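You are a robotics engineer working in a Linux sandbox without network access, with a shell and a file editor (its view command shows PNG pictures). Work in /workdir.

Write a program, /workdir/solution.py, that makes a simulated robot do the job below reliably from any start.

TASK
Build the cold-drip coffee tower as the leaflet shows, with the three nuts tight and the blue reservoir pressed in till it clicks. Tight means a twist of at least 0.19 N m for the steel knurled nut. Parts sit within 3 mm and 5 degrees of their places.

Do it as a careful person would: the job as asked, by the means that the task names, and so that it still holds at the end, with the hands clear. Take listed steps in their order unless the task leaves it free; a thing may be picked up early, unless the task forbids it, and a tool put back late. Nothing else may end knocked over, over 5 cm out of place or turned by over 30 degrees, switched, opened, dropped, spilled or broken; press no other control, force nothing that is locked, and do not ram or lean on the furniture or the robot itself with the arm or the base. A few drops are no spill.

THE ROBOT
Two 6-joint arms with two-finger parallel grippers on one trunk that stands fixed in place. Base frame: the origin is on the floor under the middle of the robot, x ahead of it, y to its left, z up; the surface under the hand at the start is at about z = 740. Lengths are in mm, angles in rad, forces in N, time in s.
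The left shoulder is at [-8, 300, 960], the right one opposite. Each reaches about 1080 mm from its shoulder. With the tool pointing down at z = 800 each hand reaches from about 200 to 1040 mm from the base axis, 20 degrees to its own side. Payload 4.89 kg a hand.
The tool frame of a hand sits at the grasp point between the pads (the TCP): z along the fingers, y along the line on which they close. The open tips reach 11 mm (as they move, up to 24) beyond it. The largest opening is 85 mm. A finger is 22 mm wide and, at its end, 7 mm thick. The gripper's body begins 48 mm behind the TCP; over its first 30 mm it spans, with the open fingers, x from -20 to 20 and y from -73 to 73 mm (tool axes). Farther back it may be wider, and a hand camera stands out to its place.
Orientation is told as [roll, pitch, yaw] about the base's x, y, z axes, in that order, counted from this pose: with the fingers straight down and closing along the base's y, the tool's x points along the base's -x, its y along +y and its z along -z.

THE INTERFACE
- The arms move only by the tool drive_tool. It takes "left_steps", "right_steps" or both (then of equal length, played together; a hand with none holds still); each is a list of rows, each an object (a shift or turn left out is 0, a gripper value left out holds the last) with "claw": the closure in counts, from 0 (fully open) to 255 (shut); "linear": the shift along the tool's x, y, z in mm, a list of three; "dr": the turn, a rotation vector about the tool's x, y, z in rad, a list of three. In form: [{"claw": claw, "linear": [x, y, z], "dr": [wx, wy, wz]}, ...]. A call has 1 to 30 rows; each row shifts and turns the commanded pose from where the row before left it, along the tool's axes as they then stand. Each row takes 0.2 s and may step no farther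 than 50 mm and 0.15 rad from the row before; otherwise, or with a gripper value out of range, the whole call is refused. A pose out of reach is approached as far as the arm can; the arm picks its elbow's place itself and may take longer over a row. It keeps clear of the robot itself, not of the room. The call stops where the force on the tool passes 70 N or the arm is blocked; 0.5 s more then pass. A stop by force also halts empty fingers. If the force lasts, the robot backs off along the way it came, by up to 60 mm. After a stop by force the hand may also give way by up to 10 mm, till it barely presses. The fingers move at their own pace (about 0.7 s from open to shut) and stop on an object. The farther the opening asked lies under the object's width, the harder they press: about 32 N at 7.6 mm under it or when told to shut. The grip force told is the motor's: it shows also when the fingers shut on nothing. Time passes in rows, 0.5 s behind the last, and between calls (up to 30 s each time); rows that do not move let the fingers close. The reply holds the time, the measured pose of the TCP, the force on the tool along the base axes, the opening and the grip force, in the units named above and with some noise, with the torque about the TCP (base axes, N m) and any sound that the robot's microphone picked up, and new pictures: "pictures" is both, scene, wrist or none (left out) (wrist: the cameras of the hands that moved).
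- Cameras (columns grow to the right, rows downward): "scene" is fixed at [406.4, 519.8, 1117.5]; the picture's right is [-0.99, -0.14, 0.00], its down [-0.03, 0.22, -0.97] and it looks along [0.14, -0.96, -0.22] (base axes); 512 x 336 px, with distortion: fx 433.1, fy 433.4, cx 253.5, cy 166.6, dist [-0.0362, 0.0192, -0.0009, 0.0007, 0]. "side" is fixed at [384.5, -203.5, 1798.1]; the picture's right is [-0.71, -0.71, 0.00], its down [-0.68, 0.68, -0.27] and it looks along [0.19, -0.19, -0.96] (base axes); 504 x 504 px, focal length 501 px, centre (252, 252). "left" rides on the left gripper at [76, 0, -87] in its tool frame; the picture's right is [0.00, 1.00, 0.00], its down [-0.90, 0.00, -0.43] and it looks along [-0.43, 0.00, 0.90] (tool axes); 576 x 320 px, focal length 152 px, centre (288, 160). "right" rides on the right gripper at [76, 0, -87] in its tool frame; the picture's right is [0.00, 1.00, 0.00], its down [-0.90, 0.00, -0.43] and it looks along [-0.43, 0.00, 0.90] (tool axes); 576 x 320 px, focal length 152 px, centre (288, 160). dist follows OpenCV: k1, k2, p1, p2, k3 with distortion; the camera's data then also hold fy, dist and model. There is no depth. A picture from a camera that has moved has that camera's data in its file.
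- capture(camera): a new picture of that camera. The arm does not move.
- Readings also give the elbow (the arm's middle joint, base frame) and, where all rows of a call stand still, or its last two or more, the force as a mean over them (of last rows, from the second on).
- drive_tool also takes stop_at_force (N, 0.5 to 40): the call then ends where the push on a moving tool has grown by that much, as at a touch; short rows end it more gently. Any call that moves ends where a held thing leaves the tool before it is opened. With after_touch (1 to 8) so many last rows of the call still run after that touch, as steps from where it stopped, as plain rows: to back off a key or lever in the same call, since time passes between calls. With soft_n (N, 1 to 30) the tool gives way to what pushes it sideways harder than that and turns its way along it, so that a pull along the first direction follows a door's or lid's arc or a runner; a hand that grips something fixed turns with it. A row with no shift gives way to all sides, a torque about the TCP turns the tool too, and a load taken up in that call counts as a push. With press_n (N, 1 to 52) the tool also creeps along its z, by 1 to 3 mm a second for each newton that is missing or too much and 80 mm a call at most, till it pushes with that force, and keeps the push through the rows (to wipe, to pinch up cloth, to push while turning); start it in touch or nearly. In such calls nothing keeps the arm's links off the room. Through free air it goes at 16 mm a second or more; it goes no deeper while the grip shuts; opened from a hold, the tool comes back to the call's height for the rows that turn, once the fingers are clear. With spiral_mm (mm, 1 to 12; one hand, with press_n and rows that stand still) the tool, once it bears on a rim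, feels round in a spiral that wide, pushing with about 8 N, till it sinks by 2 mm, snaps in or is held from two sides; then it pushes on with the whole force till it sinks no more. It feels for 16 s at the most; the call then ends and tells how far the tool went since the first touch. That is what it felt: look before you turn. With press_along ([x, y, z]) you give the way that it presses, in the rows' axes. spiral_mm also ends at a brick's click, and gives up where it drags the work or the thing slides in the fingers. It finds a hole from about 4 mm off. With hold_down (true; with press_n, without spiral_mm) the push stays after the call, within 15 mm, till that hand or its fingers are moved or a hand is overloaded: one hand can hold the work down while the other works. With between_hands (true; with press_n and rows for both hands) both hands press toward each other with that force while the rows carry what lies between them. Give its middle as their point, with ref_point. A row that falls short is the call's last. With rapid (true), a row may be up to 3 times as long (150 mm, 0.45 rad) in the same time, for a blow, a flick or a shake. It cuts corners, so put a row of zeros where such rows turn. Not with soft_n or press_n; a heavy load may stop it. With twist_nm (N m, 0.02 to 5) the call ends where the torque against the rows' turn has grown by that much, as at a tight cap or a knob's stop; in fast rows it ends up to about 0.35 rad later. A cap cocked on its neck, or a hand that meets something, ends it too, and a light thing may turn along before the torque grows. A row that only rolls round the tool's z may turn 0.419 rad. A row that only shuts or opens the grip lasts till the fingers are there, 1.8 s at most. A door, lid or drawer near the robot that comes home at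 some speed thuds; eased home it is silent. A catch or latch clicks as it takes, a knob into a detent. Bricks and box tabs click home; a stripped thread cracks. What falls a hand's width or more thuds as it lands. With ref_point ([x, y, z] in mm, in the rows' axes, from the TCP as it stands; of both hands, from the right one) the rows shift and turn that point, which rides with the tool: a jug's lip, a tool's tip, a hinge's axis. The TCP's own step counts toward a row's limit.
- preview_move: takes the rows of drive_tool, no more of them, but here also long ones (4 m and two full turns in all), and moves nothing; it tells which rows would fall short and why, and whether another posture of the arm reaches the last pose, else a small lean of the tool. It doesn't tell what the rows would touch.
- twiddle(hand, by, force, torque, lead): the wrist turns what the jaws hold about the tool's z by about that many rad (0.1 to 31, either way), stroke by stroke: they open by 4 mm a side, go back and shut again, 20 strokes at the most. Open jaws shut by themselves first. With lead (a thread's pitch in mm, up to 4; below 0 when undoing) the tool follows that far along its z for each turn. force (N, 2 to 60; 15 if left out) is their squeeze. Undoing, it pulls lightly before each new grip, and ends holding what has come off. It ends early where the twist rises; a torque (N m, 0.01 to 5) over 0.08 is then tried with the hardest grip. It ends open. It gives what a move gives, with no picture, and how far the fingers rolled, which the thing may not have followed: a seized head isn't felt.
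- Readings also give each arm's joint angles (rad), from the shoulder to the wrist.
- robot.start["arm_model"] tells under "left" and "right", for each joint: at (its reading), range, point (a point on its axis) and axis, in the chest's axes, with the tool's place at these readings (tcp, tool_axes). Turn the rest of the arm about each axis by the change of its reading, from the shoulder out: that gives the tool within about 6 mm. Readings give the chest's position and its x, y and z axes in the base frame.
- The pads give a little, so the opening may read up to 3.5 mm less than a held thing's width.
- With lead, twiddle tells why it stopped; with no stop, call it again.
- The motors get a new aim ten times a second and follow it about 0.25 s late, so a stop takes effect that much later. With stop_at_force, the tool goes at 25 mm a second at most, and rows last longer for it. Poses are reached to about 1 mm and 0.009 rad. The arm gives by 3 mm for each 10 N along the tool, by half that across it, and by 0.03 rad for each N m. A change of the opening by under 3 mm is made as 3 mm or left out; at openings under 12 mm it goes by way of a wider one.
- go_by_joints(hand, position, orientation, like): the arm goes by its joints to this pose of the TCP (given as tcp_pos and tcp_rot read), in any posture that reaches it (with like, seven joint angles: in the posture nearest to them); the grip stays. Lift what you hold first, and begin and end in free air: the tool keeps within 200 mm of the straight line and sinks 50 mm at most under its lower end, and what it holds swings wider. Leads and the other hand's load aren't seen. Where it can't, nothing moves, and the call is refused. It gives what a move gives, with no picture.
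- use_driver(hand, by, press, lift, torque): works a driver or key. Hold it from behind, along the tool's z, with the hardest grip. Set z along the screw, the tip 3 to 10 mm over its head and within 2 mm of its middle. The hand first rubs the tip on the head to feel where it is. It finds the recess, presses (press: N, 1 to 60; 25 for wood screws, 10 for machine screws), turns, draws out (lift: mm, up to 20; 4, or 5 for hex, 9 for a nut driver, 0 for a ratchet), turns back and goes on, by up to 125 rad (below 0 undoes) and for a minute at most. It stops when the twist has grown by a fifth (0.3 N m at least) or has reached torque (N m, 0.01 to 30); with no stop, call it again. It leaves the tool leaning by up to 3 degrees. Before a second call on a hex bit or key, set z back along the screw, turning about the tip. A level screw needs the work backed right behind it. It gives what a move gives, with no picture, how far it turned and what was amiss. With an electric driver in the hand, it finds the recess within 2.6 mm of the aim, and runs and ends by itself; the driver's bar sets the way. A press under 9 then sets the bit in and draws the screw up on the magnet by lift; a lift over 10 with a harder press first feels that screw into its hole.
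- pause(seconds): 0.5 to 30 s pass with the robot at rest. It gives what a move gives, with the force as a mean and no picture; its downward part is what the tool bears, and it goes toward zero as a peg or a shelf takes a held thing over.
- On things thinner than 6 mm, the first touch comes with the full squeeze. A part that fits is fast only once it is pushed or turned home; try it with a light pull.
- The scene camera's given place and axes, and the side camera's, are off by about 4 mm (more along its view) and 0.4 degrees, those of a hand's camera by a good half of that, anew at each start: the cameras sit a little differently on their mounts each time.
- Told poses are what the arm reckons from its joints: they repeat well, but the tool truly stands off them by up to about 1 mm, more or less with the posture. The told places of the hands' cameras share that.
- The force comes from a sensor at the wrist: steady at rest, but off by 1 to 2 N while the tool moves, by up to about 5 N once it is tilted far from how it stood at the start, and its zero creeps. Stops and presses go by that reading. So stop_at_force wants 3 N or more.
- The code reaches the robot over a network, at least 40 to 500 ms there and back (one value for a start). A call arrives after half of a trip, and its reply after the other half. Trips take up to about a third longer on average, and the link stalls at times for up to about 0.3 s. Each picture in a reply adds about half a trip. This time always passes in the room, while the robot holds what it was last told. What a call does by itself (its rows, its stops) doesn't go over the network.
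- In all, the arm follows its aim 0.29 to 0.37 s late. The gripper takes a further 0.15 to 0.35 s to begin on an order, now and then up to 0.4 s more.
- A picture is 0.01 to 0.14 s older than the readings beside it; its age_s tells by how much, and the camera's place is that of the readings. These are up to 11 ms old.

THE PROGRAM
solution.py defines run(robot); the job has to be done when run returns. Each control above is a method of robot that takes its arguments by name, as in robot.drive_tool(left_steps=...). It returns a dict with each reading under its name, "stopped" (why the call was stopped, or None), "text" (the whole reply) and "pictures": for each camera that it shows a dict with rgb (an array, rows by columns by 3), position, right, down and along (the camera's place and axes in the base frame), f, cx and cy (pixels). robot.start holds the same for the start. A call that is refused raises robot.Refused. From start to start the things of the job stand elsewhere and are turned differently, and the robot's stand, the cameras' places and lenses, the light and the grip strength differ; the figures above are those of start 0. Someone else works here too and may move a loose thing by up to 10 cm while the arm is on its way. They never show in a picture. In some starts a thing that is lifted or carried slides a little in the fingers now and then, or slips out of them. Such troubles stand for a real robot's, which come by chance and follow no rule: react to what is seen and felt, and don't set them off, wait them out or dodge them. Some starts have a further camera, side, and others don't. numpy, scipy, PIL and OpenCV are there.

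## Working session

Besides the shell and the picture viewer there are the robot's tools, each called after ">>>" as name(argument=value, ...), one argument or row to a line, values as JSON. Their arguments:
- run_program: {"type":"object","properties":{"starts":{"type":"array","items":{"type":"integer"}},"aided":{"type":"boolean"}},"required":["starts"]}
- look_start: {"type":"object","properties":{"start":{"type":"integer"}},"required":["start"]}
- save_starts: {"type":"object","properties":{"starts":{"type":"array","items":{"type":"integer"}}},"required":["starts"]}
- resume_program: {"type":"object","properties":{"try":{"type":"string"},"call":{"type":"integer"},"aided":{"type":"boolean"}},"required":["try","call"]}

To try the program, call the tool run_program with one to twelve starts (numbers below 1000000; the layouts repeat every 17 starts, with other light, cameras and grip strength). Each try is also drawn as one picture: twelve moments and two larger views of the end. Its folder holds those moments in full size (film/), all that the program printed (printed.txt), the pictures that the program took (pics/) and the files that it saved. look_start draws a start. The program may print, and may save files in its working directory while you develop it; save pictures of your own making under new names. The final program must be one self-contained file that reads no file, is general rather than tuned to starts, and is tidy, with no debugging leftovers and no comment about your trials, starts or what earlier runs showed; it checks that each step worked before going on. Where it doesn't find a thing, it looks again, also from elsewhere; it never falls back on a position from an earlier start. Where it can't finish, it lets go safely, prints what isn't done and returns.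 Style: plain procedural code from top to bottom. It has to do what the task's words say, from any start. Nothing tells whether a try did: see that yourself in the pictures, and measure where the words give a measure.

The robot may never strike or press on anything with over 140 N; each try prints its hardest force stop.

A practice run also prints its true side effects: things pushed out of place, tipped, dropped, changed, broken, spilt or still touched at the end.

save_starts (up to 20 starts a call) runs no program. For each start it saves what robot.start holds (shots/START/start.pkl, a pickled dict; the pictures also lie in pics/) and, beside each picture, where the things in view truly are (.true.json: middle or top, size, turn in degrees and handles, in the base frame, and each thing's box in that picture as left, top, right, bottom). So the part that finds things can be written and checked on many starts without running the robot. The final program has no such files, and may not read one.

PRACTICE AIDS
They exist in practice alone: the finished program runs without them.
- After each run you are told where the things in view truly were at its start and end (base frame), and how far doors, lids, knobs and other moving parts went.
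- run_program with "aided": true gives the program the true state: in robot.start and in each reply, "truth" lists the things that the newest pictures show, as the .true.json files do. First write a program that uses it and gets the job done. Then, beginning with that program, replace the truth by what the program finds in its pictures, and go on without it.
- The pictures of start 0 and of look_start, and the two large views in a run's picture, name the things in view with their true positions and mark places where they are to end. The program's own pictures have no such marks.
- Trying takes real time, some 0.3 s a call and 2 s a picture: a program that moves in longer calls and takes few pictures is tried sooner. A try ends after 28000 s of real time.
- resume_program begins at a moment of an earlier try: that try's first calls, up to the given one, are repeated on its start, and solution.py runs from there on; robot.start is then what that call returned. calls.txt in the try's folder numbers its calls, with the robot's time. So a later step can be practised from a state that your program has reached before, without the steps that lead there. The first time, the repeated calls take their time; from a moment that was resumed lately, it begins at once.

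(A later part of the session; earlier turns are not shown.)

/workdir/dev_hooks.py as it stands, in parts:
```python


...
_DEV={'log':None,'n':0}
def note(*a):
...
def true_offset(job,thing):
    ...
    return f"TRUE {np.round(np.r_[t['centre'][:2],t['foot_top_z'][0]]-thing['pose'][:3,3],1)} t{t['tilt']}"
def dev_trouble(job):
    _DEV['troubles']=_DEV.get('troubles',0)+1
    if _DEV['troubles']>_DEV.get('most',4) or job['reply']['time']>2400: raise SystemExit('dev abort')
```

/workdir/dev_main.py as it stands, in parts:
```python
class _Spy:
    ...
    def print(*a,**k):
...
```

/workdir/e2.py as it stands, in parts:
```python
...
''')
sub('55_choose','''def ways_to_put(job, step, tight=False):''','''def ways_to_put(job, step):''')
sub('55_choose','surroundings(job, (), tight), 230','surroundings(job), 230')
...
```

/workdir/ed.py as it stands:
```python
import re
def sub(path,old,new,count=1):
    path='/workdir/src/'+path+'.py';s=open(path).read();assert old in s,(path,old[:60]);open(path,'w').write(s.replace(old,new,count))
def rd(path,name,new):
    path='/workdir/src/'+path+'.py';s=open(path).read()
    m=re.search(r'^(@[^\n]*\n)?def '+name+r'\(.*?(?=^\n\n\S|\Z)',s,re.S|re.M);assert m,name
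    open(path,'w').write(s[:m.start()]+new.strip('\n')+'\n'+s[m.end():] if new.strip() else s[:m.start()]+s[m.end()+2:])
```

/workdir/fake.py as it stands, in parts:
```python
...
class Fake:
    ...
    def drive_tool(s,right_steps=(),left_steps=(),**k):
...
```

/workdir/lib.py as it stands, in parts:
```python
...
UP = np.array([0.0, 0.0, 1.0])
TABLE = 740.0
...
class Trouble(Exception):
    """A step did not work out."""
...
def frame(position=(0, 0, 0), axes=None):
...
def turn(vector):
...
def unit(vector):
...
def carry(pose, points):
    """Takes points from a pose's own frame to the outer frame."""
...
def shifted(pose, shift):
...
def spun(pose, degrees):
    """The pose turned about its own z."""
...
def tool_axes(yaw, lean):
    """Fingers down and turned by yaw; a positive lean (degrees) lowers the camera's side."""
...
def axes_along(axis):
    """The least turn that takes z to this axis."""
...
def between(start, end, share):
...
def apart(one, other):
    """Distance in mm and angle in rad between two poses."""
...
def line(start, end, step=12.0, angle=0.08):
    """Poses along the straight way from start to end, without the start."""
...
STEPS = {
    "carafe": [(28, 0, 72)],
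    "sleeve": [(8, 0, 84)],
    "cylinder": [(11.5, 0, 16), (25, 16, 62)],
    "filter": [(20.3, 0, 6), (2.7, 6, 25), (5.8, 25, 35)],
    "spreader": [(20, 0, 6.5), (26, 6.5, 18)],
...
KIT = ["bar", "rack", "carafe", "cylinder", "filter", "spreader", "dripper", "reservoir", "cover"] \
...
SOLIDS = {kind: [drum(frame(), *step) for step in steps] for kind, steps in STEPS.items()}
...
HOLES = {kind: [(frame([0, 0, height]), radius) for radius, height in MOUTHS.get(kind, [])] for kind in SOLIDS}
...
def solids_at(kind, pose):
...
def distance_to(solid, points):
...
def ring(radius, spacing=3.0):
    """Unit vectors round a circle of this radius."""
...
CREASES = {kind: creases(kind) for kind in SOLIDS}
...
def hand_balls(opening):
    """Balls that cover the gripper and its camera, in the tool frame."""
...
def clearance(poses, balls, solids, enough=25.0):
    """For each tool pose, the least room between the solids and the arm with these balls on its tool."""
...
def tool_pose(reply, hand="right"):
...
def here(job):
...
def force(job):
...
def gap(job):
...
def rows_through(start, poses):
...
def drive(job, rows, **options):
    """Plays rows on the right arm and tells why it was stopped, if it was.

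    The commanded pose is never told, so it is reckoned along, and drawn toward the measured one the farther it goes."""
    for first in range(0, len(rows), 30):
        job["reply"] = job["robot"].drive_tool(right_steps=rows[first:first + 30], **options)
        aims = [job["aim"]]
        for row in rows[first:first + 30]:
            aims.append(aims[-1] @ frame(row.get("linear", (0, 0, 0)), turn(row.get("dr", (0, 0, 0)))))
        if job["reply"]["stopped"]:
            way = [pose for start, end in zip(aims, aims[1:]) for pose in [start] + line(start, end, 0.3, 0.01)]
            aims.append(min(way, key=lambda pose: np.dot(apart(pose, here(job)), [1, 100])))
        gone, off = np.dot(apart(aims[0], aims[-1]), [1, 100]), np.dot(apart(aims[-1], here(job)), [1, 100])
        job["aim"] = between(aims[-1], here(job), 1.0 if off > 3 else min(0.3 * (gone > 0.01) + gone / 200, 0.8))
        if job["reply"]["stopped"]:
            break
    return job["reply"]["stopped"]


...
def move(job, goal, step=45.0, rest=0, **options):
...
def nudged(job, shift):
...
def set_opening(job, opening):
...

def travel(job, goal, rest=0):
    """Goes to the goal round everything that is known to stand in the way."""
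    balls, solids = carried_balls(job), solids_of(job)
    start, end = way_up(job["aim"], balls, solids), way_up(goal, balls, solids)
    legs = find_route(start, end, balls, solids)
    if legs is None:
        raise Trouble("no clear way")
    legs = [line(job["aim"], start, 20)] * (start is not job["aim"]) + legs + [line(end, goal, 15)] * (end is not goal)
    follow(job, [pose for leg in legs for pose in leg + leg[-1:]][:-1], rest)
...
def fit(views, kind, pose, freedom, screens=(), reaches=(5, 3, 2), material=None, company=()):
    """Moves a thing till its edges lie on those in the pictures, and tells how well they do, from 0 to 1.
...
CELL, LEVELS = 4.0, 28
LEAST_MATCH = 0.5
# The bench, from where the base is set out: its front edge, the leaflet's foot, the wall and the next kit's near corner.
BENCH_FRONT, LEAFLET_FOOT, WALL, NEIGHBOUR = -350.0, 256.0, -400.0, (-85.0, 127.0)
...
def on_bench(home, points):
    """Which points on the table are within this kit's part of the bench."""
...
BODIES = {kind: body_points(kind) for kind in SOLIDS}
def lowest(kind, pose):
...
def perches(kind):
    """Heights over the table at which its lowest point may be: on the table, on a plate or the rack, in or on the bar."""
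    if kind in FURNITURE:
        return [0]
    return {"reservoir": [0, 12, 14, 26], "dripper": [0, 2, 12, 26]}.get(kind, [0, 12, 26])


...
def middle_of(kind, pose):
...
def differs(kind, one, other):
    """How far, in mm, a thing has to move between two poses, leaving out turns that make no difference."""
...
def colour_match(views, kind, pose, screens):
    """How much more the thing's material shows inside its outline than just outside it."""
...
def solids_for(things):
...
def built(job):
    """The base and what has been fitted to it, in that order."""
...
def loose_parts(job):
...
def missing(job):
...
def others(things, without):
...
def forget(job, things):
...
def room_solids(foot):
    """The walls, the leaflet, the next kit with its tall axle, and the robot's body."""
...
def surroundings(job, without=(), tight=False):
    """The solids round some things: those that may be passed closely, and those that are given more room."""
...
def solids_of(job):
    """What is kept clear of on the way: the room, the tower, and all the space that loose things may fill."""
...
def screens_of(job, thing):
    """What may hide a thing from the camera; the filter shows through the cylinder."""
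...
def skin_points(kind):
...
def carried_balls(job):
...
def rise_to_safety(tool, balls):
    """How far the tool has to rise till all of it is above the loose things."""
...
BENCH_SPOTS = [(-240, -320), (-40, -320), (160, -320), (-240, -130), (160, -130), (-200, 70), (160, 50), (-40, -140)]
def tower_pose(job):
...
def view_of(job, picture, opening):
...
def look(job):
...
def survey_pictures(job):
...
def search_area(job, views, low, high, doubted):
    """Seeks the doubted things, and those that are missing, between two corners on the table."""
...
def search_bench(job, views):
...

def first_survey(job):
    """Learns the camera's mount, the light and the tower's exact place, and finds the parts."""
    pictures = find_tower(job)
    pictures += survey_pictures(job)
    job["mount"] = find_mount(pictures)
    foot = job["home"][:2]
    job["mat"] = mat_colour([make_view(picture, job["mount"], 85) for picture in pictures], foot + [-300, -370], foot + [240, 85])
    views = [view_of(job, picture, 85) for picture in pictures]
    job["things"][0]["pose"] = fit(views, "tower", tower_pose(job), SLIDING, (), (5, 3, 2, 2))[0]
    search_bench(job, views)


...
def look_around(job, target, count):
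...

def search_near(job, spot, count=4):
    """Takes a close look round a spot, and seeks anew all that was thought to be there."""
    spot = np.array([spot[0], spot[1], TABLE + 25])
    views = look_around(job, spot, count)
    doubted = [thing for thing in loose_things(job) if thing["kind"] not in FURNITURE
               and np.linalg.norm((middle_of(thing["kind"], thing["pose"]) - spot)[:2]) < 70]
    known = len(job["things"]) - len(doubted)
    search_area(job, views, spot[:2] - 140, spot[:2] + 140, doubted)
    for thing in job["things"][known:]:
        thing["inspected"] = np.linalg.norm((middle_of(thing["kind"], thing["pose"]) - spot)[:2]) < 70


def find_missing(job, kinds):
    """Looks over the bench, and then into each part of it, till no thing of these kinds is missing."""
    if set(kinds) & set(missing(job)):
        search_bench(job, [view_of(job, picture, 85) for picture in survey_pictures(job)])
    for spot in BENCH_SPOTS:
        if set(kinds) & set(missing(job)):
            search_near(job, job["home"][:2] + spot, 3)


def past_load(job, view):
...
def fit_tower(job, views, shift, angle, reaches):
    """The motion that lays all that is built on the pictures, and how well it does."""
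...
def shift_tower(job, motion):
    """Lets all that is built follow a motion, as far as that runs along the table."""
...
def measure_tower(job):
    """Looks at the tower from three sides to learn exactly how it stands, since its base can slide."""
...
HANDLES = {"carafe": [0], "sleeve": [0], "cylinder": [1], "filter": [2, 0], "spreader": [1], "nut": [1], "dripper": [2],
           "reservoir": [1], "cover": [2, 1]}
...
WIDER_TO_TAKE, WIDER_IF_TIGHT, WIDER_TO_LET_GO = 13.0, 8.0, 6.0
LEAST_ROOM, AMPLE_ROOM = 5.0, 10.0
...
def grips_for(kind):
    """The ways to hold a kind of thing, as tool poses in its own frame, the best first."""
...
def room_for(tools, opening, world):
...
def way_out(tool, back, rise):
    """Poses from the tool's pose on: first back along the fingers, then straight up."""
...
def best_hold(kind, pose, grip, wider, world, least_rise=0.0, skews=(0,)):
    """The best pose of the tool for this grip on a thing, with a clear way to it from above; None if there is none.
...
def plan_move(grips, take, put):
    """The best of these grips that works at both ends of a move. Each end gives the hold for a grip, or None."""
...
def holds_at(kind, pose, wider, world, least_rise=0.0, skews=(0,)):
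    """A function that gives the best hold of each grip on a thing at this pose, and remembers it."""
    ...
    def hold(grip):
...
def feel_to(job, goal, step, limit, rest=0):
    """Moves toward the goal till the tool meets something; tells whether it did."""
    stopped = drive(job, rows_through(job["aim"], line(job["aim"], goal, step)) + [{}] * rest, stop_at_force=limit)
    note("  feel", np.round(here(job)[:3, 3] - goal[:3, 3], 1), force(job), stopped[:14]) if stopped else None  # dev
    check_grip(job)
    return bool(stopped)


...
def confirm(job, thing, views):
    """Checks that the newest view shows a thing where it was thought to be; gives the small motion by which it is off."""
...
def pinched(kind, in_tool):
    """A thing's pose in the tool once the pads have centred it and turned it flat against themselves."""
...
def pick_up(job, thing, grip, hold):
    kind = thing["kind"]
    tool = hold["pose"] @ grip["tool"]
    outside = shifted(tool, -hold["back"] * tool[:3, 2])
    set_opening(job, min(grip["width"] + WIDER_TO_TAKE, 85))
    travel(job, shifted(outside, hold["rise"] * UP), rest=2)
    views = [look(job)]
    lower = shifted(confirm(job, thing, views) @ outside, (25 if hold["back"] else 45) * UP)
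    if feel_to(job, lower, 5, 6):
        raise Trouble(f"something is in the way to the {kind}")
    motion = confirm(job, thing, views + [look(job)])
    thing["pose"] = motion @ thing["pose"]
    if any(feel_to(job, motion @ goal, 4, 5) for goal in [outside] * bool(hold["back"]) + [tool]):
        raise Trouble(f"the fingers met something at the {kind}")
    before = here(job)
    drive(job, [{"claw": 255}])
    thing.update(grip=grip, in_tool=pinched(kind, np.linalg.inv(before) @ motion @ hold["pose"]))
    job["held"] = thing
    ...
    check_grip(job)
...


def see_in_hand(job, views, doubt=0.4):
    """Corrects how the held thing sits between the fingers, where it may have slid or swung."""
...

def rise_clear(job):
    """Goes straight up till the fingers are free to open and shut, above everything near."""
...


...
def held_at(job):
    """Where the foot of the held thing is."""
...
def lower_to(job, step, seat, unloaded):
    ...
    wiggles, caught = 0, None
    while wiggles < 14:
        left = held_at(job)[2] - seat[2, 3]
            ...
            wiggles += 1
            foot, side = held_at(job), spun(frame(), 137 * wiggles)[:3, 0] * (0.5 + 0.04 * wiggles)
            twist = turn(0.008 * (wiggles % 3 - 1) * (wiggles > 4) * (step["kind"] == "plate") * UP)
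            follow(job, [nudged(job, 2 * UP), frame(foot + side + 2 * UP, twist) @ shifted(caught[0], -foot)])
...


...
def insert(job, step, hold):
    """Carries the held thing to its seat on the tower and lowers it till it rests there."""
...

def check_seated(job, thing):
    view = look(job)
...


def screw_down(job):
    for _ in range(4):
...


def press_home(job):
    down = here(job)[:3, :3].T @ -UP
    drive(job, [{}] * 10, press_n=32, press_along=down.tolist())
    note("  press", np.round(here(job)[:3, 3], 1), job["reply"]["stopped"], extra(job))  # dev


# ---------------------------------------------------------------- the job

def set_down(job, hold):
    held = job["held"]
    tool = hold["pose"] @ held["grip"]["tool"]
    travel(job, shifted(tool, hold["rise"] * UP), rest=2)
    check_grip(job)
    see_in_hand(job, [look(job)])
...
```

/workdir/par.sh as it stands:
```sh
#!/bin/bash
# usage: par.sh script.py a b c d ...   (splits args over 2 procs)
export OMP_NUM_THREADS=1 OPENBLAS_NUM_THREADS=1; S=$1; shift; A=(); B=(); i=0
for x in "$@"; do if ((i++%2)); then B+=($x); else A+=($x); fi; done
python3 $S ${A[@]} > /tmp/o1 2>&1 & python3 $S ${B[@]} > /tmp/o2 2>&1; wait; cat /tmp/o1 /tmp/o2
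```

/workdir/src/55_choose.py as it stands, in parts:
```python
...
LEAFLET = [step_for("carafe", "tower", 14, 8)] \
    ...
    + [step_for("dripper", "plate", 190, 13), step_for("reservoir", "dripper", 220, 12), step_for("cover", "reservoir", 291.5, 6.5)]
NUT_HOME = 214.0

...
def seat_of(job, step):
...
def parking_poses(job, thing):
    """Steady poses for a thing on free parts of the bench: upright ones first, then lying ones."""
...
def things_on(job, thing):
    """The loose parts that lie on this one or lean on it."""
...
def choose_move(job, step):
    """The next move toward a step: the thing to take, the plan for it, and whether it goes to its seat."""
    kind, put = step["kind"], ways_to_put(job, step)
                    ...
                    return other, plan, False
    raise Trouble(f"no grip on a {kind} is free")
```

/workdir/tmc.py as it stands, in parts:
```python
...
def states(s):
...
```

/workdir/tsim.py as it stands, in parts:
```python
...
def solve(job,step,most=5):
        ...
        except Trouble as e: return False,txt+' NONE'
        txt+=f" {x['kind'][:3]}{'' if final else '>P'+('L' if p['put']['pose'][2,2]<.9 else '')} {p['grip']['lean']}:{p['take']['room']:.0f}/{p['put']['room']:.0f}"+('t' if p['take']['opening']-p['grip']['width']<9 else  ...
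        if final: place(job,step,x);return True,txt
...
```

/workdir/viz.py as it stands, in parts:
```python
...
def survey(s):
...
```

```bash
cd /workdir && cat > e4.py <<'E'
from ed import *
sub('20_move','''        aims = [job["aim"]]
''','''        job["heard"] += str(job["reply"].get("heard", ""))
        aims = [job["aim"]]
''')
sub('35_find','''    """Heights over the table at which its lowest point may be: on the table, on a plate or the rack, in or on the bar."""''',
'''    """Heights over the table at which its lowest point may be: on the table, a plate, the rack, the base or the bar."""''')
sub('35_find','''{"reservoir": [0, 12, 14, 26], "dripper": [0, 2, 12, 26]}.get(kind, [0, 12, 26])''','''[0, 12, 22, 26] + {"reservoir": [14], "carafe": [14], "dripper": [2]}.get(kind, [])''')
rd('45_look','search_near','''
def search_near(job, spot, count=4):
    """Takes a close look round a spot, and seeks anew all that was thought to be there."""
    spot = np.array([spot[0], spot[1], TABLE + 25])
    views = look_around(job, spot, count)
    doubted = [thing for thing in loose_parts(job) if np.linalg.norm((middle_of(thing["kind"], thing["pose"]) - spot)[:2]) < 70]
    known = len(job["things"]) - len(doubted)
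    search_area(job, views, spot[:2] - 140, spot[:2] + 140, doubted)
    for thing in job["things"][known:]:
        thing["inspected"] = np.linalg.norm((middle_of(thing["kind"], thing["pose"]) - spot)[:2]) < 70
''')
rd('45_look','find_missing','''
def find_missing(job, kinds):
    """Looks over the bench, and then into each part of it, till no thing of these kinds is missing."""
    if set(kinds) & set(missing(job)):
        survey(job)
    for spot in BENCH_SPOTS:
        if set(kinds) & set(missing(job)):
            search_near(job, job["home"][:2] + spot, 3)
''')
sub('45_look','''def first_survey(job):''','''def survey(job):
    search_bench(job, [view_of(job, picture, 85) for picture in survey_pictures(job)])


def first_survey(job):''')

rd('60_act','check_grip','''
def has_lost_grip(job):
    return job["held"] is not None and not -5.0 < gap(job) - job["held"]["grip"]["width"] < 2.5


def check_grip(job):
    if has_lost_grip(job):
        raise Trouble(f"the {job['held']['kind']} is not between the fingers")
''')
rd('60_act','pick_up','''
def reach_for(job, thing, grip, hold):
    """Brings the open fingers round a thing, looking at it twice on the way; gives the motion by which it was off."""
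    kind, tool = thing["kind"], hold["pose"] @ grip["tool"]
    outside = shifted(tool, -hold["back"] * tool[:3, 2])
    travel(job, shifted(outside, hold["rise"] * UP), rest=2, opening=hold["opening"])
    views = [look(job)]
    if feel_to(job, shifted(confirm(job, thing, views) @ outside, (25 if hold["back"] else 45) * UP), 5, 6):
        raise Trouble(f"something is in the way to the {kind}")
    motion = confirm(job, thing, views + [look(job)])
    thing["pose"] = motion @ thing["pose"]
    if any(feel_to(job, motion @ goal, 4, 5) for goal in [outside] * bool(hold["back"]) + [tool]):
        if apart(here(job), motion @ tool)[0] > 2.5:
            raise Trouble(f"the fingers met something at the {kind}")
        move(job, shifted(here(job), 1.2 * UP))
    return motion


def pick_up(job, thing, grip, hold):
    kind, motion = thing["kind"], reach_for(job, thing, grip, hold)
    before = here(job)
    drive(job, [{"claw": 255}])
    thing.update(grip=grip, in_tool=pinched(kind, np.linalg.inv(before) @ motion @ hold["pose"]))
    job["held"] = thing
    note(f"  grip gap {gap(job):.1f} of {grip['width']}", force(job))  # dev
    check_grip(job)
    if feel_to(job, nudged(job, 10 * UP), 2.5, 15):
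        move(job, before)
        let_go(job, hold["opening"])
        raise Trouble(f"the {kind} does not come free")
    dev_drop(job, hold)  # dev
    move(job, nudged(job, (hold["rise"] - 9) * UP), 14, rest=2)
    see_in_hand(job, [look(job)], 1.0)
''')
sub('25_route','''def travel(job, goal, rest=0):
    """Goes to the goal round everything that is known to stand in the way."""
''','''def travel(job, goal, rest=0, opening=None):
    """Goes to the goal round everything that is known to stand in the way."""
    if opening is not None:
        set_opening(job, opening)
''')
rd('60_act','rise_clear','''
def rise_clear(job, limit=None):
    """Goes straight up till the fingers are free to open and shut; with a force limit, it tells whether it got stuck."""
    balls = carried_balls(job) if job["held"] else np.concatenate([hand_balls(85), hand_balls(40), hand_balls(0)])
    column = [nudged(job, height * UP) for height in range(0, 300, 10)]
    rooms = clearance(column, balls, solids_of(job))
    top = column[np.argmax(rooms >= min(12, rooms.max()))] if rooms.max() > 0 else column[0]
    return feel_to(job, top, 5, limit) if limit else move(job, top, 12)
''')
rd('60_act','let_go','''
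def let_go(job, opening, back=0):
    held = job["held"]
    held["pose"] = here(job) @ held["in_tool"]
    job["held"] = None
    set_opening(job, opening)
    if back:
        feel_to(job, nudged(job, -back * here(job)[:3, 2]), 5, 10)
    note(f"  opened {gap(job):.1f}", force(job))  # dev
    feel_to(job, nudged(job, 20 * UP), 4, 10)
''')
sub('60_act','while wiggles < 14:','while wiggles < 26:')
sub('60_act','''(0.5 + 0.04 * wiggles)
            twist = turn(0.008 * (wiggles % 3 - 1) * (wiggles > 4) * (step["kind"] == "plate") * UP)''','''(0.5 + 0.035 * wiggles)
            twist = turn((0.006 + 0.0004 * wiggles) * (wiggles % 3 - 1) * (wiggles > 3) * (step["kind"] == "plate") * UP)''')
rd('60_act','check_seated','')
rd('60_act','screw_down','''
def twiddle(job, by, **options):
    """Turns the held nut by about this angle; tells why that was stopped, if it was."""
    job["reply"] = job["robot"].twiddle(hand="right", by=by, force=15, lead=np.copysign(1.25, by), **options)
    job["aim"] = here(job)
    note("  twiddle", np.round(here(job)[:3, 3], 1), job["reply"]["stopped"], job["reply"].get("fingers rolled"), job["reply"].get("heard"), gap(job))  # dev
    return job["reply"]["stopped"]


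def screw_down(job):
    """Runs the nut down its thread till it is tight; one that binds early is taken off again."""
    rolled, stopped = 0.0, None
    while not stopped and rolled < 90:
        stopped = twiddle(job, 31, torque=NUT_TORQUE)
        rolled += max(abs(job["reply"]["fingers rolled"]), 1)
    if stopped and "torque asked" in stopped and rolled > 25:
        return
    while stopped and rolled > -10 and not twiddle(job, -31):
        rolled -= max(abs(job["reply"]["fingers rolled"]), 1)
    drive(job, [{"claw": 255}])
    raise Trouble("the nut does not screw down")
''')
rd('60_act','press_home','''
def press_home(job):
    """Presses the reservoir into the dripper till it is heard to snap in."""
    down = (here(job)[:3, :3].T @ -UP).tolist()
    for options in ({"press_n": 32}, {"press_n": 36, "spiral_mm": 3}, {"press_n": 45}):
        if "snap" in job["heard"] or "click" in job["heard"]:
            return
        drive(job, [{}] * 10, press_along=down, **options)
        job["aim"] = here(job)
        note("  press", np.round(here(job)[:3, 3], 1), job["reply"]["stopped"], force(job), job["heard"])  # dev
    if "snap" not in job["heard"] and "click" not in job["heard"]:
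        raise Trouble("the reservoir does not click in")
''')
sub('55_choose','NUT_HOME = 214.0','NUT_HOME, NUT_TORQUE = 214.0, 0.3')
sub('55_choose','''    raise Trouble(f"no grip on a {kind} is free")''','''    return (things_on(job, things[0]) or things)[0], None, False''')
sub('55_choose','''the thing to take, the plan for it, and whether it goes to its seat."""''','''the thing to take, the plan for it if any, and whether it goes to its seat."""''')
E
python3 e4.py
cat >> src/55_choose.py <<'E'


def plan_push(job, thing):
    """The start and end of a stroke by which the shut fingers shove a thing, or one end of it, toward free room."""
    kind, pose, world = thing["kind"], thing["pose"], surroundings(job, [thing], True)
    skin, own, balls = carry(pose, skin_points(kind)), solids_at(kind, pose), hand_balls(0)
    level = skin[:, 2].min()
    solids = [solid for solid in world[0] + world[1] if distance_to(solid, middle_of(kind, pose) * [1, 1, 0] + (level - 2) * UP) > 1]

    def freedom(point):
        wall, front = point[1] - job["home"][1] - WALL, point[0] - job["home"][0] - BENCH_FRONT
        return min([distance_to(solid, point + 8 * UP) for solid in solids] + [40, front]) + 0.3 * min(wall, 200)

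    ends = carry(pose, np.outer([0, STEPS[kind][-1][2]], UP)) if kind in STEPS and abs(pose[2, 2]) < 0.7 else []
    aims = [np.array([*aim[:2], level]) for aim in [middle_of(kind, pose), *ends]]
    strokes = [(freedom(aim + 45 * way) - freedom(aim), aim, way) for aim in aims for way in ring(12)
               if (aims[0] - aim) @ way >= 0.7 * np.linalg.norm(aims[0] - aim)
               and min(distance_to(solid, skin + length * way).min() for solid in solids for length in (10, 25, 45)) > -0.5]
    slants = [tool_axes(yaw, lean) for lean in (0, 25, -25, 45, -45, 60) for yaw in range(0, 360, 30)]
    for gain, aim, way in sorted(strokes, key=lambda stroke: -stroke[0])[:30]:
        for axes in slants if gain > 2 else ():
            hand = balls[:, :3] @ axes.T
            low = hand[:, 2] - balls[:, 3]
            tip = hand[low < low.min() + 7].mean(0) * [1, 1, 0] + (low.min() - 3) * UP
            back = next((back for back in range(6, 110, 3) if all(
                (distance_to(solid, hand + aim - tip - back * way) - balls[:, 3]).min() > 4 for solid in own)), 110)
            start = frame(aim - tip - back * way, axes)
            end, rise = shifted(start, 50 * way), rise_to_safety(start, balls)
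            if room_for([start, end], 0, world).min() >= LEAST_ROOM and clearance(way_out(start, 0, rise), balls, own).min() > 2 \
                    and room_for(way_out(start, 0, rise) + line(start, end) + way_out(end, 0, rise), 0, world).min() >= LEAST_ROOM:
                return start, end
    raise Trouble(f"the fingers cannot get at the {kind}")
E
cat > src/70_run.py <<'E'


# ---------------------------------------------------------------- the job

def set_down(job, hold):
    held = job["held"]
    travel(job, shifted(hold["pose"] @ held["grip"]["tool"], hold["rise"] * UP), rest=2)
    see_in_hand(job, [look(job)])
    tool = hold["pose"] @ np.linalg.inv(held["in_tool"])
    if not feel_to(job, shifted(tool, 6 * UP), 5, 5):
        feel_to(job, shifted(tool, -6 * UP), 1.0, 3.5)
    let_go(job, hold["opening"], hold["back"])
    rise_clear(job)
    held.update(pose=hold["pose"], inspected=hold["pose"][2, 2] > 0.999)


def push_free(job, thing):
    """Shoves a thing that cannot be gripped where it is."""
    start, end = plan_push(job, thing)
    note("push", thing["kind"], np.round(start[:3, 3]), np.round(end[:3, 3] - start[:3, 3]), np.round(start[:3, 2], 2))  # dev
    travel(job, shifted(start, rise_to_safety(start, hand_balls(0)) * UP), opening=0)
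    if not feel_to(job, start, 5, 5):
        feel_to(job, end, 3, 8)
        feel_to(job, between(job["aim"], start, 0.1), 3, 8)
    rise_clear(job, 10)


def free_hand(job):
    """Brings the hand up out of trouble, and puts down what it still holds."""
    held = job["held"]
    if has_lost_grip(job):
        job.update(held=None, unsure=held_at(job))
        forget(job, [held])
        set_opening(job, held["grip"]["width"] + WIDER_TO_LET_GO)
    if rise_clear(job, 12) and job["held"]:
        let_go(job, held["grip"]["width"] + WIDER_TO_LET_GO)
        forget(job, [held])
        rise_clear(job, 12)
    if job["held"]:
        world = surroundings(job, [held])
        holds = (best_hold(held["kind"], pose, held["grip"], WIDER_TO_TAKE, world) for pose in parking_poses(job, held))
        set_down(job, next(filter(None, holds), held["taken"]))


def home_of(job, step):
    """Where a step's part ends up."""
    return shifted(seat_of(job, step), (NUT_HOME - step["height"]) * UP * (step["kind"] == "nut"))


def seen_near(job, kind, guess, views):
    """A part's pose near a guess on the tower, and how well the views bear that out."""
    screens = screens_of(job, {"kind": kind})
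    pose, score = fit(views, kind, guess, np.diag([1, 1, 1.5, 0.03, 0.03, 0.005]), screens, (4, 3, 2))
    match = colour_match(views, kind, pose, screens)
    note(f"  seen {score:.2f} {match:.2f}", np.round(pose[:3, 3] - guess[:3, 3], 1), round(differs(kind, pose, guess), 1))  # dev
    return pose, score + 0.5 * match


def is_seated(job, step, views):
    """Whether these views show a step's part in its place; if they do, it counts as built."""
    kind, home = step["kind"], home_of(job, step)
    motion, tower_score = fit_tower(job, views, 1.5, 0.01, (4, 3, 2))
    pose, score = seen_near(job, kind, motion @ home, views)
    if tower_score < 0.4 or score < SEEN_WELL or differs(kind, pose, motion @ home) > 3.5:
        return False
    job["things"].append({"kind": kind, "pose": home, "placed": True})
    shift_tower(job, motion)
    note("  seated", true_offset(job, job["things"][-1]))  # dev
    return True


def look_again(job, step):
    """Looks where something went wrong; tells whether the step's part has ended up in its place all the same."""
    kind, spot = step["kind"], job["unsure"]
    if np.linalg.norm((spot - tower_pose(job)[:3, 3])[:2]) < 110:
        views = measure_tower(job)
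        if kind in missing(job):
            views = look_around(job, middle_of(kind, home_of(job, step)), 3) + views
            heights = np.arange(0, step["entry"] + 15, 5)
            fits = [seen_near(job, kind, shifted(home_of(job, step), height * UP), views) for height in heights]
            pose, score = max(fits, key=lambda result: result[1])
            if job["fastened"] and score < fits[0][1] + 0.06 and is_seated(job, step, views):
                return True
            if score > SEEN_WELL:
                job["things"].append({"kind": kind, "pose": pose, "score": score, "inspected": True})
                return False
    search_near(job, spot)
    return False


def fit_part(job, step, plan):
    """Takes the held part to its seat, fastens it and lets go; tells whether it is then seen there."""
    thing = job["held"]
    job.update(heard="", unsure=seat_of(job, step)[:3, 3])
    insert(job, step, dict(plan["put"], seat=shifted(seat_of(job, step), step["fall"] * UP)))
    if step["kind"] == "nut":
        screw_down(job)
    if step["kind"] == "reservoir":
        press_home(job)
    job["fastened"] = True
    let_go(job, max(plan["put"]["opening"], gap(job) if step["kind"] == "nut" else 0))
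    forget(job, [thing])
    job["things"].append({"kind": step["kind"], "pose": home_of(job, step), "placed": True})
    try:
        rise_clear(job)
        set_opening(job, 85)
    finally:
        job["things"].pop()
    return is_seated(job, step, [look(job)])


def make_move(job, step):
    """Makes the next move toward a step; tells whether the step is done."""
    kind = step["kind"]
    if not any(thing["kind"] == kind for thing in loose_parts(job)):
        find_missing(job, [kind])
    if not any(thing["kind"] == kind for thing in loose_parts(job)):
        job["unsure"] = seat_of(job, step)[:3, 3]
        raise Trouble(f"no {kind} is to be found")
    thing, plan, final = choose_move(job, step)
    job["unsure"] = middle_of(thing["kind"], thing["pose"])
    if not thing.get("inspected") and (not plan or thing["score"] < 0.7 or thing["pose"][2, 2] < 0.999):
        return False
    if not plan:
        push_free(job, thing)
        return False
    note(thing["kind"], "final" if final else "park", plan["grip"]["lean"], f"{plan['take']['room']:.0f}/{plan['put']['room']:.0f}", np.round(thing["pose"][:3, 3]), f"tilt {np.degrees(np.arccos(min(thing['pose'][2, 2], 1))):.0f} t={job['reply']['time']:.0f}")  # dev
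    pick_up(job, thing, plan["grip"], plan["take"])
    if final:
        return fit_part(job, step, plan)
    set_down(job, plan["put"])
    job["unsure"] = None
    return False


def do_step(job, step):
    """Works at a step till it is seen to be done. After each trouble it looks again, after every third at the whole bench."""
    job.update(unsure=None, fastened=step["kind"] not in ("nut", "reservoir"))
    troubles, upset = 0, False
    if step["kind"] == "plate":
        measure_tower(job)
    for _ in range(24):
        try:
            if upset:
                free_hand(job)
            if upset and troubles % 3 == 0:
                survey(job)
            upset = False
            if job["unsure"] is not None and look_again(job, step):
                return
            job["unsure"] = None
            if make_move(job, step):
                return
        except (Trouble, job["robot"].Refused) as trouble:
            print(f"{step['kind']}: {trouble}")
            dev_trouble(job)  # dev
            troubles, upset = troubles + 1, True
            if troubles > 9:
                break
    raise Trouble(f"the {step['kind']} could not be fitted")


def move_left_hand_aside(robot):
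    start = tool_pose(robot.start, "left")
    raised = frame([*start[:2, 3], max(start[2, 3], 1100)], start[:3, :3])
    rows = rows_through(start, line(start, raised, 45) + line(raised, frame([450, 250, 1300], start[:3, :3]), 45))
    for first in range(0, len(rows), 30):
        robot.drive_tool(left_steps=rows[first:first + 30])


def run(robot):
    job = {"robot": robot, "reply": robot.start, "aim": tool_pose(robot.start), "things": [], "held": None, "heard": ""}
    done = 0
    try:
        move_left_hand_aside(robot)
        first_survey(job)
        find_missing(job, KIT)
        for step in LEAFLET:
            do_step(job, step)
            done += 1
        print("The tower is built.")
    except (Trouble, robot.Refused) as trouble:
        print(f"Giving up: {trouble}. Not fitted: {', '.join(step['kind'] for step in LEAFLET[done:])}.")
    try:
        if job["things"]:
            free_hand(job)
    except (Trouble, robot.Refused) as trouble:
        print(f"The hand could not be cleared: {trouble}")
E
python3 - <<'E'
from ed import *
sub('35_find','LEAST_MATCH = 0.5','LEAST_MATCH, SEEN_WELL = 0.5, 0.63')
sub('60_act','thing.update(grip=grip, in_tool','thing.update(grip=grip, taken=hold, in_tool')
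s=open('/workdir/dev_hooks.py').read()
s=s[:s.index('def dev_trouble')]+'''def dev_trouble(job):
    _DEV['troubles']=_DEV.get('troubles',0)+1
    if _DEV['troubles']>_DEV.get('most',9) or job['reply']['time']>_DEV.get('until',2700): raise SystemExit('dev abort')
def dev_drop(job,hold):
    if _DEV.get('drop'): _DEV['drop'](job,hold)
'''
open('/workdir/dev_hooks.py','w').write(s)
s=open('/workdir/tsim.py').read()
s=s.replace("        txt+=f\" {x['kind'][:3]}","""        if p is None:
            try: a,b=plan_push(job,x)
            except Trouble: return False,txt+' NONE'
            w=unit(b[:3,3]-a[:3,3]);txt+=f" PUSH{np.degrees(np.arctan2(w[1],w[0])):.0f}/{np.degrees(np.arccos(-a[2,2])):.0f}"
            ends=carry(x['pose'],np.outer([0,STEPS[x['kind']][-1][2]],UP)) if x['kind'] in STEPS else None
            if x['kind']=='sleeve':
                ends=ends[np.argsort(ends@w)];ax=unit(ends[1]-ends[0]);near=ends[0]+45*w;d=near-ends[1];t=d@ax+np.sqrt(max(84**2-(d@d-(d@ax)**2),0))
                x['pose']=frame(near,axes_along(ends[1]+t*ax-near))
            else: x['pose']=shifted(x['pose'],40*w)
            continue
        txt+=f\" {x['kind'][:3]}""")
open('/workdir/tsim.py','w').write(s)
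E
./mk; time timeout 500 ./par.sh tmc.py 36 38 3 $(seq 40 70)
```

```text
36 BAD L6 #3 sle t90 at -328,-353 ax166  NONE 15s
3 BAD L12 #1 sle t90 at 14,-230 ax-96  PUSH86/25 NONE 23s
41 OK  L10 #17 cov t142 at -138,-157 ax-62  cov>PL 130:10/10 cov 38:10/10 2s
43 OK  L8 #11 pla t0 at 149,15 ax0  pla -15:10/10 4s
45 OK  L15 #10 sle t90 at -334,-325 ax-57  sle 70:6/8 11s
47 OK  L1 #13 nut t62 at -179,-194 ax72  nut 0:5/10 0s
49 OK  L0 #6 fil t0 at -149,-284 ax0  fil 0:9/5 1s
51 OK  L6 #16 res t31 at -298,94 ax80  res 0:10/10 0s
53 OK  L12 #0 car t90 at -236,13 ax-120  car>P 30:10/10 car 0:10/7 7s
55 OK  L16 #14 nut t62 at -243,-82 ax83  nut 0:5/10 0s
57 BAD L1 #12 nut t90 at -40,-190 ax123  nut>PL 90:5/10 nut>PL 90:10/10 nut>PL 90:10/10 nut>PL 90:10/10 nut>PL 90:10/10 LOOP 8s
59 OK  L12 #10 sle t90 at -209,-180 ax37  sle 90:6/8 11s
61 OK  L6 #7 spr t47 at -51,-276 ax-1  spr>P 38:10/7 spr 0:10/7 3s
63 OK  L7 #9 sle t90 at -140,-225 ax149  sle -56:5/8 11s
65 OK  L2 #0 car t0 at -84,-109 ax0  car 0:10/7 1s
67 OK  L12 #7 spr t0 at -291,33 ax0  spr 0:10/7 1s
69 OK  L0 #11 pla t0 at 198,-189 ax0  pla 0:10/10 1s
38 BAD L3 #8 sle t90 at -338,-360 ax-172  NONE 19s
40 BAD L8 #13 nut t62 at -335,-307 ax21  nut>PL 56:8/6 nut>PL 90:10/10 nut>PL 90:10/10 nut>PL 90:10/10 nut>PL 90:10/10 LOOP 9s
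42 BAD L1 #14 nut t62 at -121,-264 ax-86  nut>PL 70:10/9 nut>PL 90:10/10 nut>PL 90:10/10 nut>PL 90:10/10 nut>PL 90:10/10 LOOP 9s
44 OK  L10 #2 sle t90 at -219,-195 ax146  sle -46:6/8 7s
46 OK  L8 #16 res t90 at 159,-301 ax-136  res -90:9/10 3s
48 OK  L2 #7 spr t0 at -238,175 ax0  spr 0:10/7 1s
50 BAD L12 #14 nut t90 at 225,-321 ax23  NONE 3s
52 OK  L16 #11 pla t0 at 165,-152 ax0  pla 0:10/10 2s
54 OK  L4 #4 pla t0 at 151,-12 ax0  pla -30:8/10 4s
56 OK  L5 #13 nut t0 at -279,-74 ax0  nut 0:10/10 0s
58 OK  L8 #5 cyl t90 at 142,-92 ax75  cyl>P -46:10/10 cyl 0:10/10 3s
60 OK  L2 #6 fil t0 at -156,37 ax0  fil 0:10/5 0s
62 OK  L7 #10 sle t90 at -316,-354 ax-72  sle -90:6/8 11s
64 OK  L8 #16 res t31 at 223,-239 ax-5  res 30:10/10 0s
66 OK  L16 #16 res t90 at -119,-246 ax37  res 38:10/10 0s
68 OK  L7 #8 sle t90 at -140,-285 ax-90  sle -70:6/8 11s
70 OK  L10 #7 spr t47 at -126,-178 ax-13  spr 15:10/6 1s
real	1m38.841s
user	2m59.885s
sys	0m0.185s
```

```bash
cd /workdir && cat > e5.py <<'E'
from ed import *
rd('55_choose','plan_parking','''
def plan_parking(job, thing, take, onward=None):
    """A move to a free place from which the thing can go on to its seat, or else can be gripped most nearly from its top."""
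    kind, world = thing["kind"], surroundings(job, [thing])
    grips, stopgaps = [grip for grip in grips_for(kind) if take(grip)], []
    later_grips = [grip for grip in grips_for(kind) if grips and onward and onward(grip)]
    for pose in parking_poses(job, thing) if grips else ():
        holds = holds_at(kind, pose, WIDER_TO_TAKE, world)
        plan = plan_move(grips, take, holds)
        if plan and (not onward or any(map(holds, later_grips))):
            return plan
        if plan:
            steep_first = sorted(grips_for(kind), key=lambda grip: abs(grip["lean"]))
            stopgaps.append((next(abs(grip["lean"]) for grip in steep_first if holds(grip)), plan))
    return min(stopgaps, key=lambda stopgap: stopgap[0])[1] if stopgaps else None
''')
E
python3 e5.py; ./mk; cat > tmc2.py <<'E'
from tmc import *
def against(seed):
    rng=np.random.default_rng(seed);s=int(rng.choice([k for k in range(17) if k!=13]));S=[q for q in states(s) if q[2]['things'][q[1]]['kind']=='sleeve']
    i,n,job=S[rng.integers(len(S))];x=job['things'][n];k='sleeve'
    sol=solids_for(others(job['things'],[x]))+room_solids(job['home']);c0=middle_of(k,x['pose'])
    def at(c,a):
        pose=spun(frame(),a)@frame(axes=turn([0,np.pi/2,0]));return shifted(pose,np.r_[c-middle_of(k,pose)[:2],TABLE-lowest(k,pose)])
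    def room(c,a): P=carry(at(c,a),skin_points(k));return min(distance_to(o,P).min() for o in sol)
    while True:
        a=rng.uniform(0,360);c=c0[:2]+rng.normal(0,60,2)
        if room(c,a)<1: continue
        for _ in range(150):
            opts=[(c+2*np.array([-np.sin(np.radians(a+d)),np.cos(np.radians(a+d))]),a+d) for d in (0,4,-4)]
            nxt=next((o for o in opts if room(*o)>.2),None)
            if nxt is None: break
            c,a=nxt
        if nxt is None and on_bench(job['home'],np.r_[c,TABLE]-[25,0,0]): break
    x['pose']=at(c,a);return s,i,job,x
def plot(job,x,path):
    im=np.full((330,330,3),255,np.uint8);h=job['home']
    for t in job['things']:
        for q in carry(t['pose'],skin_points(t['kind']))-h: cv2.circle(im,(int((q[1]+420)/2),int((q[0]+360)/2)),1,(0,0,255) if t is x else (0,0,0),-1)
    cv2.line(im,(10,0),(10,330),(255,0,0));cv2.imwrite(path,im)
if __name__=='__main__':
  for seed in map(int,sys.argv[1:]):
    s,i,job,x=against(seed);c=middle_of(x['kind'],x['pose'])-job['home'];ax=x['pose'][:2,2].copy();t=time.time();plot(job,x,f'v/m{seed}.png')
    for o in loose_parts(job):
        if o['kind']==x['kind'] and o is not x: o['kind']='_'+o['kind']
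    for k in list(SOLIDS): 
        if k[0]!='_':
            for D in (SOLIDS,STEPS,BODIES,CREASES,HANDLES,HOLES):
                if k in D: D['_'+k]=D[k]
    ok,txt=solve(job,LEAFLET[i],6)
    print(seed,'OK ' if ok else 'BAD',f"L{s} #{i} at {c[0]:.0f},{c[1]:.0f} ax{np.degrees(np.arctan2(ax[1],ax[0])):.0f}",txt,f'{time.time()-t:.0f}s',flush=True)
E
./par.sh tmc.py 57 40 42 50; time timeout 520 ./par.sh tmc2.py $(seq 0 15)
```

```text
57 OK  L1 #12 nut t90 at -40,-190 ax123  nut>PL -90:5/10 nut>P 30:6/8 nut 0:10/10 4s
42 OK  L1 #14 nut t62 at -121,-264 ax-86  nut>PL 70:10/9 nut>P 30:6/8 nut 0:10/10 5s
40 OK  L8 #13 nut t62 at -335,-307 ax21  nut>PL 56:8/6 nut>P 30:6/8 nut 0:10/10 2s
50 BAD L12 #14 nut t90 at 225,-321 ax23  NONE 3s
0 BAD L14 #8 at -200,-280 ax81  NONE 19s
2 OK  L14 #2 at -109,-248 ax-7  cyl>P 0:10/10 sle 70:6/8 9s
4 OK  L11 #10 at -201,-121 ax-96  sle -90:6/8 12s
6 OK  L7 #8 at -23,-343 ax-117  dri>PL 56:10/10 sle 38:6/8 13s
8 OK  L11 #2 at -155,-291 ax-138  cyl>P 30:10/10 sle 70:6/8 19s
10 OK  L12 #10 at -214,-209 ax-179  sle>PL 56:5/6 sle 90:6/8 23s
12 BAD L9 #2 at -186,-329 ax1  PUSH-144/25 PUSH-158/45 NONE 35s
14 BAD L2 #9 at -273,-325 ax-79  NONE 18s
1 OK  L7 #8 at -42,-230 ax-40  sle -70:6/8 10s
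3 BAD L12 #1 at -148,-276 ax85  NONE 14s
5 OK  L10 #9 at -249,-151 ax56  sle 90:6/8 11s
7 OK  L16 #8 at -181,-350 ax13  res>PL 70:10/10t sle 30:6/8 36s
9 BAD L6 #10 at -292,-266 ax-98  PUSH86/45 PUSH72/45 NONE 52s
11 OK  L2 #1 at -135,-309 ax180  sle>PL -56:6/6 sle 38:6/8 14s
13 OK  L15 #10 at -72,-256 ax-80  sle>PL -46:6/6 sle 90:6/8 21s
15 BAD L15 #9 at -288,-373 ax-1  NONE 16s
real	2m57.270s
user	5m22.946s
sys	0m0.127s
```

```bash
cd /workdir && python3 -c "
import cv2,numpy as np
I=[cv2.resize(cv2.imread(f'v/m{s}.png'),None,fx=1.3,fy=1.3) for s in (0,12,14,3,9,15)]
cv2.imwrite('v/a.png',np.vstack([np.hstack(I[:3]),np.hstack(I[3:])]))"
```

```text
(no output)
```

View /workdir/v/a.png

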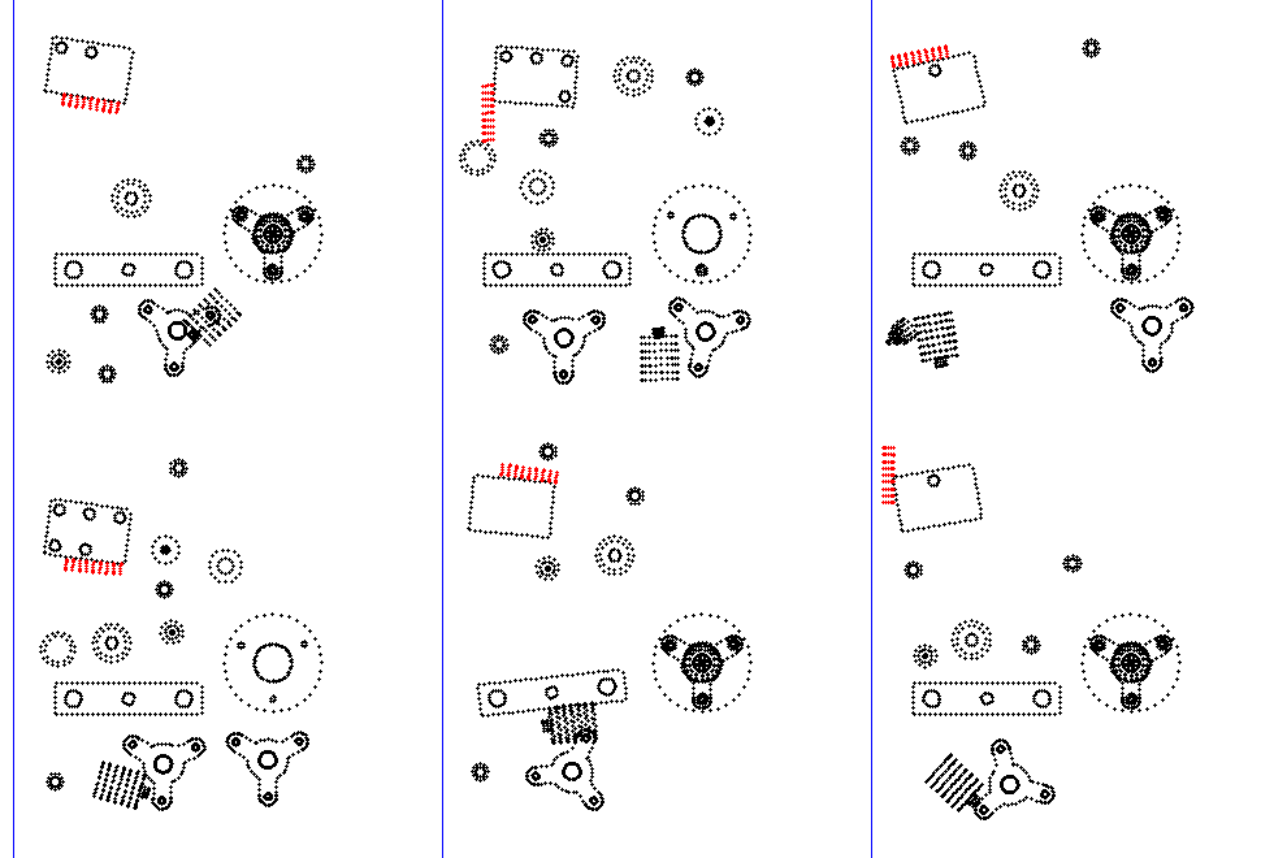

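```bash
cd /workdir && cat > e6.py <<'E'
from ed import *
rd('55_choose','plan_push','''
def shoves(job, thing, solids):
    """The ways to shove a thing toward free room, the best first: where it is met, the way off it there, the shove."""
    kind, pose = thing["kind"], thing["pose"]
    skin, middle = carry(pose, skin_points(kind)), middle_of(kind, pose)
    ends = carry(pose, np.outer([0, STEPS[kind][-1][2]], UP)) if kind in STEPS and abs(pose[2, 2]) < 0.7 else []
    points = np.array([[*point[:2], skin[:, 2].min()] for point in [middle, *ends]])
    solids = [solid for solid in solids if distance_to(solid, points[0] - 2 * UP) > 1]

    def freedom(shift):
        x, y, _ = (points + shift - job["home"]).T
        room = np.min([distance_to(solid, points + shift + 8 * UP) for solid in solids], 0)
        return np.mean(np.minimum(room, 30) + 0.2 * np.minimum(y - WALL, 200) + np.minimum(x - BENCH_FRONT, 50))

    found = [(points[0], -way, SHOVE * way) for way in ring(12)]
    for end in points[1:]:
        out = unit(end - points[0])
        found += [(end, out, -SHOVE * turn(angle * UP) @ out) for angle in (0, 0.3, -0.3, 0.6, -0.6)]
    found = [(spot, out, shove) for spot, out, shove in found if freedom(shove) > freedom(0 * UP) + 1
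             and min(distance_to(solid, skin + share * shove).min() for solid in solids for share in (0.3, 0.6, 1)) > -1]
    return sorted(found, key=lambda stroke: -freedom(stroke[2]))


def plan_push(job, thing):
    """The start and the end of a stroke by which the shut fingers shove a thing toward free room."""
    world, own, balls = surroundings(job, [thing], True), solids_for([thing]), hand_balls(0)
    slants = [tool_axes(yaw, lean) for lean in (0, 25, -25, 45, -45, 60) for yaw in range(0, 360, 30)]
    for (spot, out, shove), side, axes in product(shoves(job, thing, world[0] + world[1]), (0, 6, -6), slants):
        hand = balls[:, :3] @ axes.T
        low = hand[:, 2] - balls[:, 3]
        origin = spot + side * np.cross(UP, out) - [*hand[low < low.min() + 7, :2].mean(0), low.min() - 3]
        backs = np.arange(6, 110, 3)[:, None] * out
        gaps = np.min([distance_to(solid, origin + hand + backs[:, None]) - balls[:, 3] for solid in own], (0, 2))
        start = frame(origin + backs[np.argmax(gaps > 3.5)], axes)
        end, rise = shifted(start, shove), rise_to_safety(start, balls)
        if room_for([start, end], 0, world).min() >= LEAST_ROOM and clearance(way_out(start, 0, rise), balls, own).min() > 2 \\
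                and room_for(way_out(start, 0, rise) + line(start, end) + way_out(end, 0, rise), 0, world).min() >= LEAST_ROOM:
            return start, end
    raise Trouble(f"the fingers cannot get at the {thing['kind']}")
''')
sub('55_choose','NUT_HOME, NUT_TORQUE = 214.0, 0.3','NUT_HOME, NUT_TORQUE = 214.0, 0.3\nSHOVE = 55.0')
s=open('tmc2.py').read()
s=s.replace("""        if o['kind']==x['kind'] and o is not x: o['kind']='_'+o['kind']""","""        if o['kind']==x['kind'] and o is not x: forget(job,[o])""")
open('tmc2.py','w').write(s)
E
python3 e6.py; ./mk;  time timeout 520 ./par.sh tmc2.py 0 12 14 3 9 15 $(seq 16 25); ./par.sh tmc.py 3 50
```

```text
0 OK  L14 #8 at -200,-280 ax81  PUSH47/25 PUSH82/25 sle -90:5/8 40s
14 BAD L2 #9 at -273,-325 ax-79  NONE 19s
9 OK  L6 #10 at -292,-266 ax-98  PUSH86/25 PUSH86/25 sle 90:6/8 44s
16 OK  L8 #8 at -112,-264 ax171  sle -70:6/8 10s
18 OK  L15 #3 at -312,-268 ax-80  sle 38:6/8 6s
20 OK  L15 #2 at -254,-225 ax-170  sle 30:6/8t 9s
22 OK  L12 #3 at -159,-347 ax81  sle 46:6/7 6s
24 OK  L6 #2 at -272,-219 ax-157  nut>P -15:6/10 sle>PL 90:6/6 sle 70:6/8 22s
12 BAD L9 #2 at -186,-329 ax1  PUSH-158/25 NONE 22s
3 OK  L12 #1 at -148,-276 ax85  PUSH51/45 sle>P -90:5/10 sle 38:10/8 19s
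15 BAD L15 #9 at -288,-373 ax-1  PUSH-1/45 NONE 32s
17 BAD L11 #10 at -319,-280 ax-73  PUSH-90/25 NONE 32s
19 BAD L9 #3 at -297,-322 ax-86  NONE 13s
21 BAD L4 #9 at -202,-276 ax95  NONE 19s
23 OK  L0 #9 at -292,-268 ax-101  PUSH96/0 PUSH86/25 sle 38:6/8 41s
25 OK  L8 #1 at -201,-338 ax0  PUSH-34/25 sle -46:5/7 19s
3 BAD L12 #1 sle t90 at 14,-230 ax-96  PUSH86/25 NONE 23s
50 BAD L12 #14 nut t90 at 225,-321 ax23  NONE 4s
real	3m17.683s
user	5m54.899s
sys	0m0.146s
```

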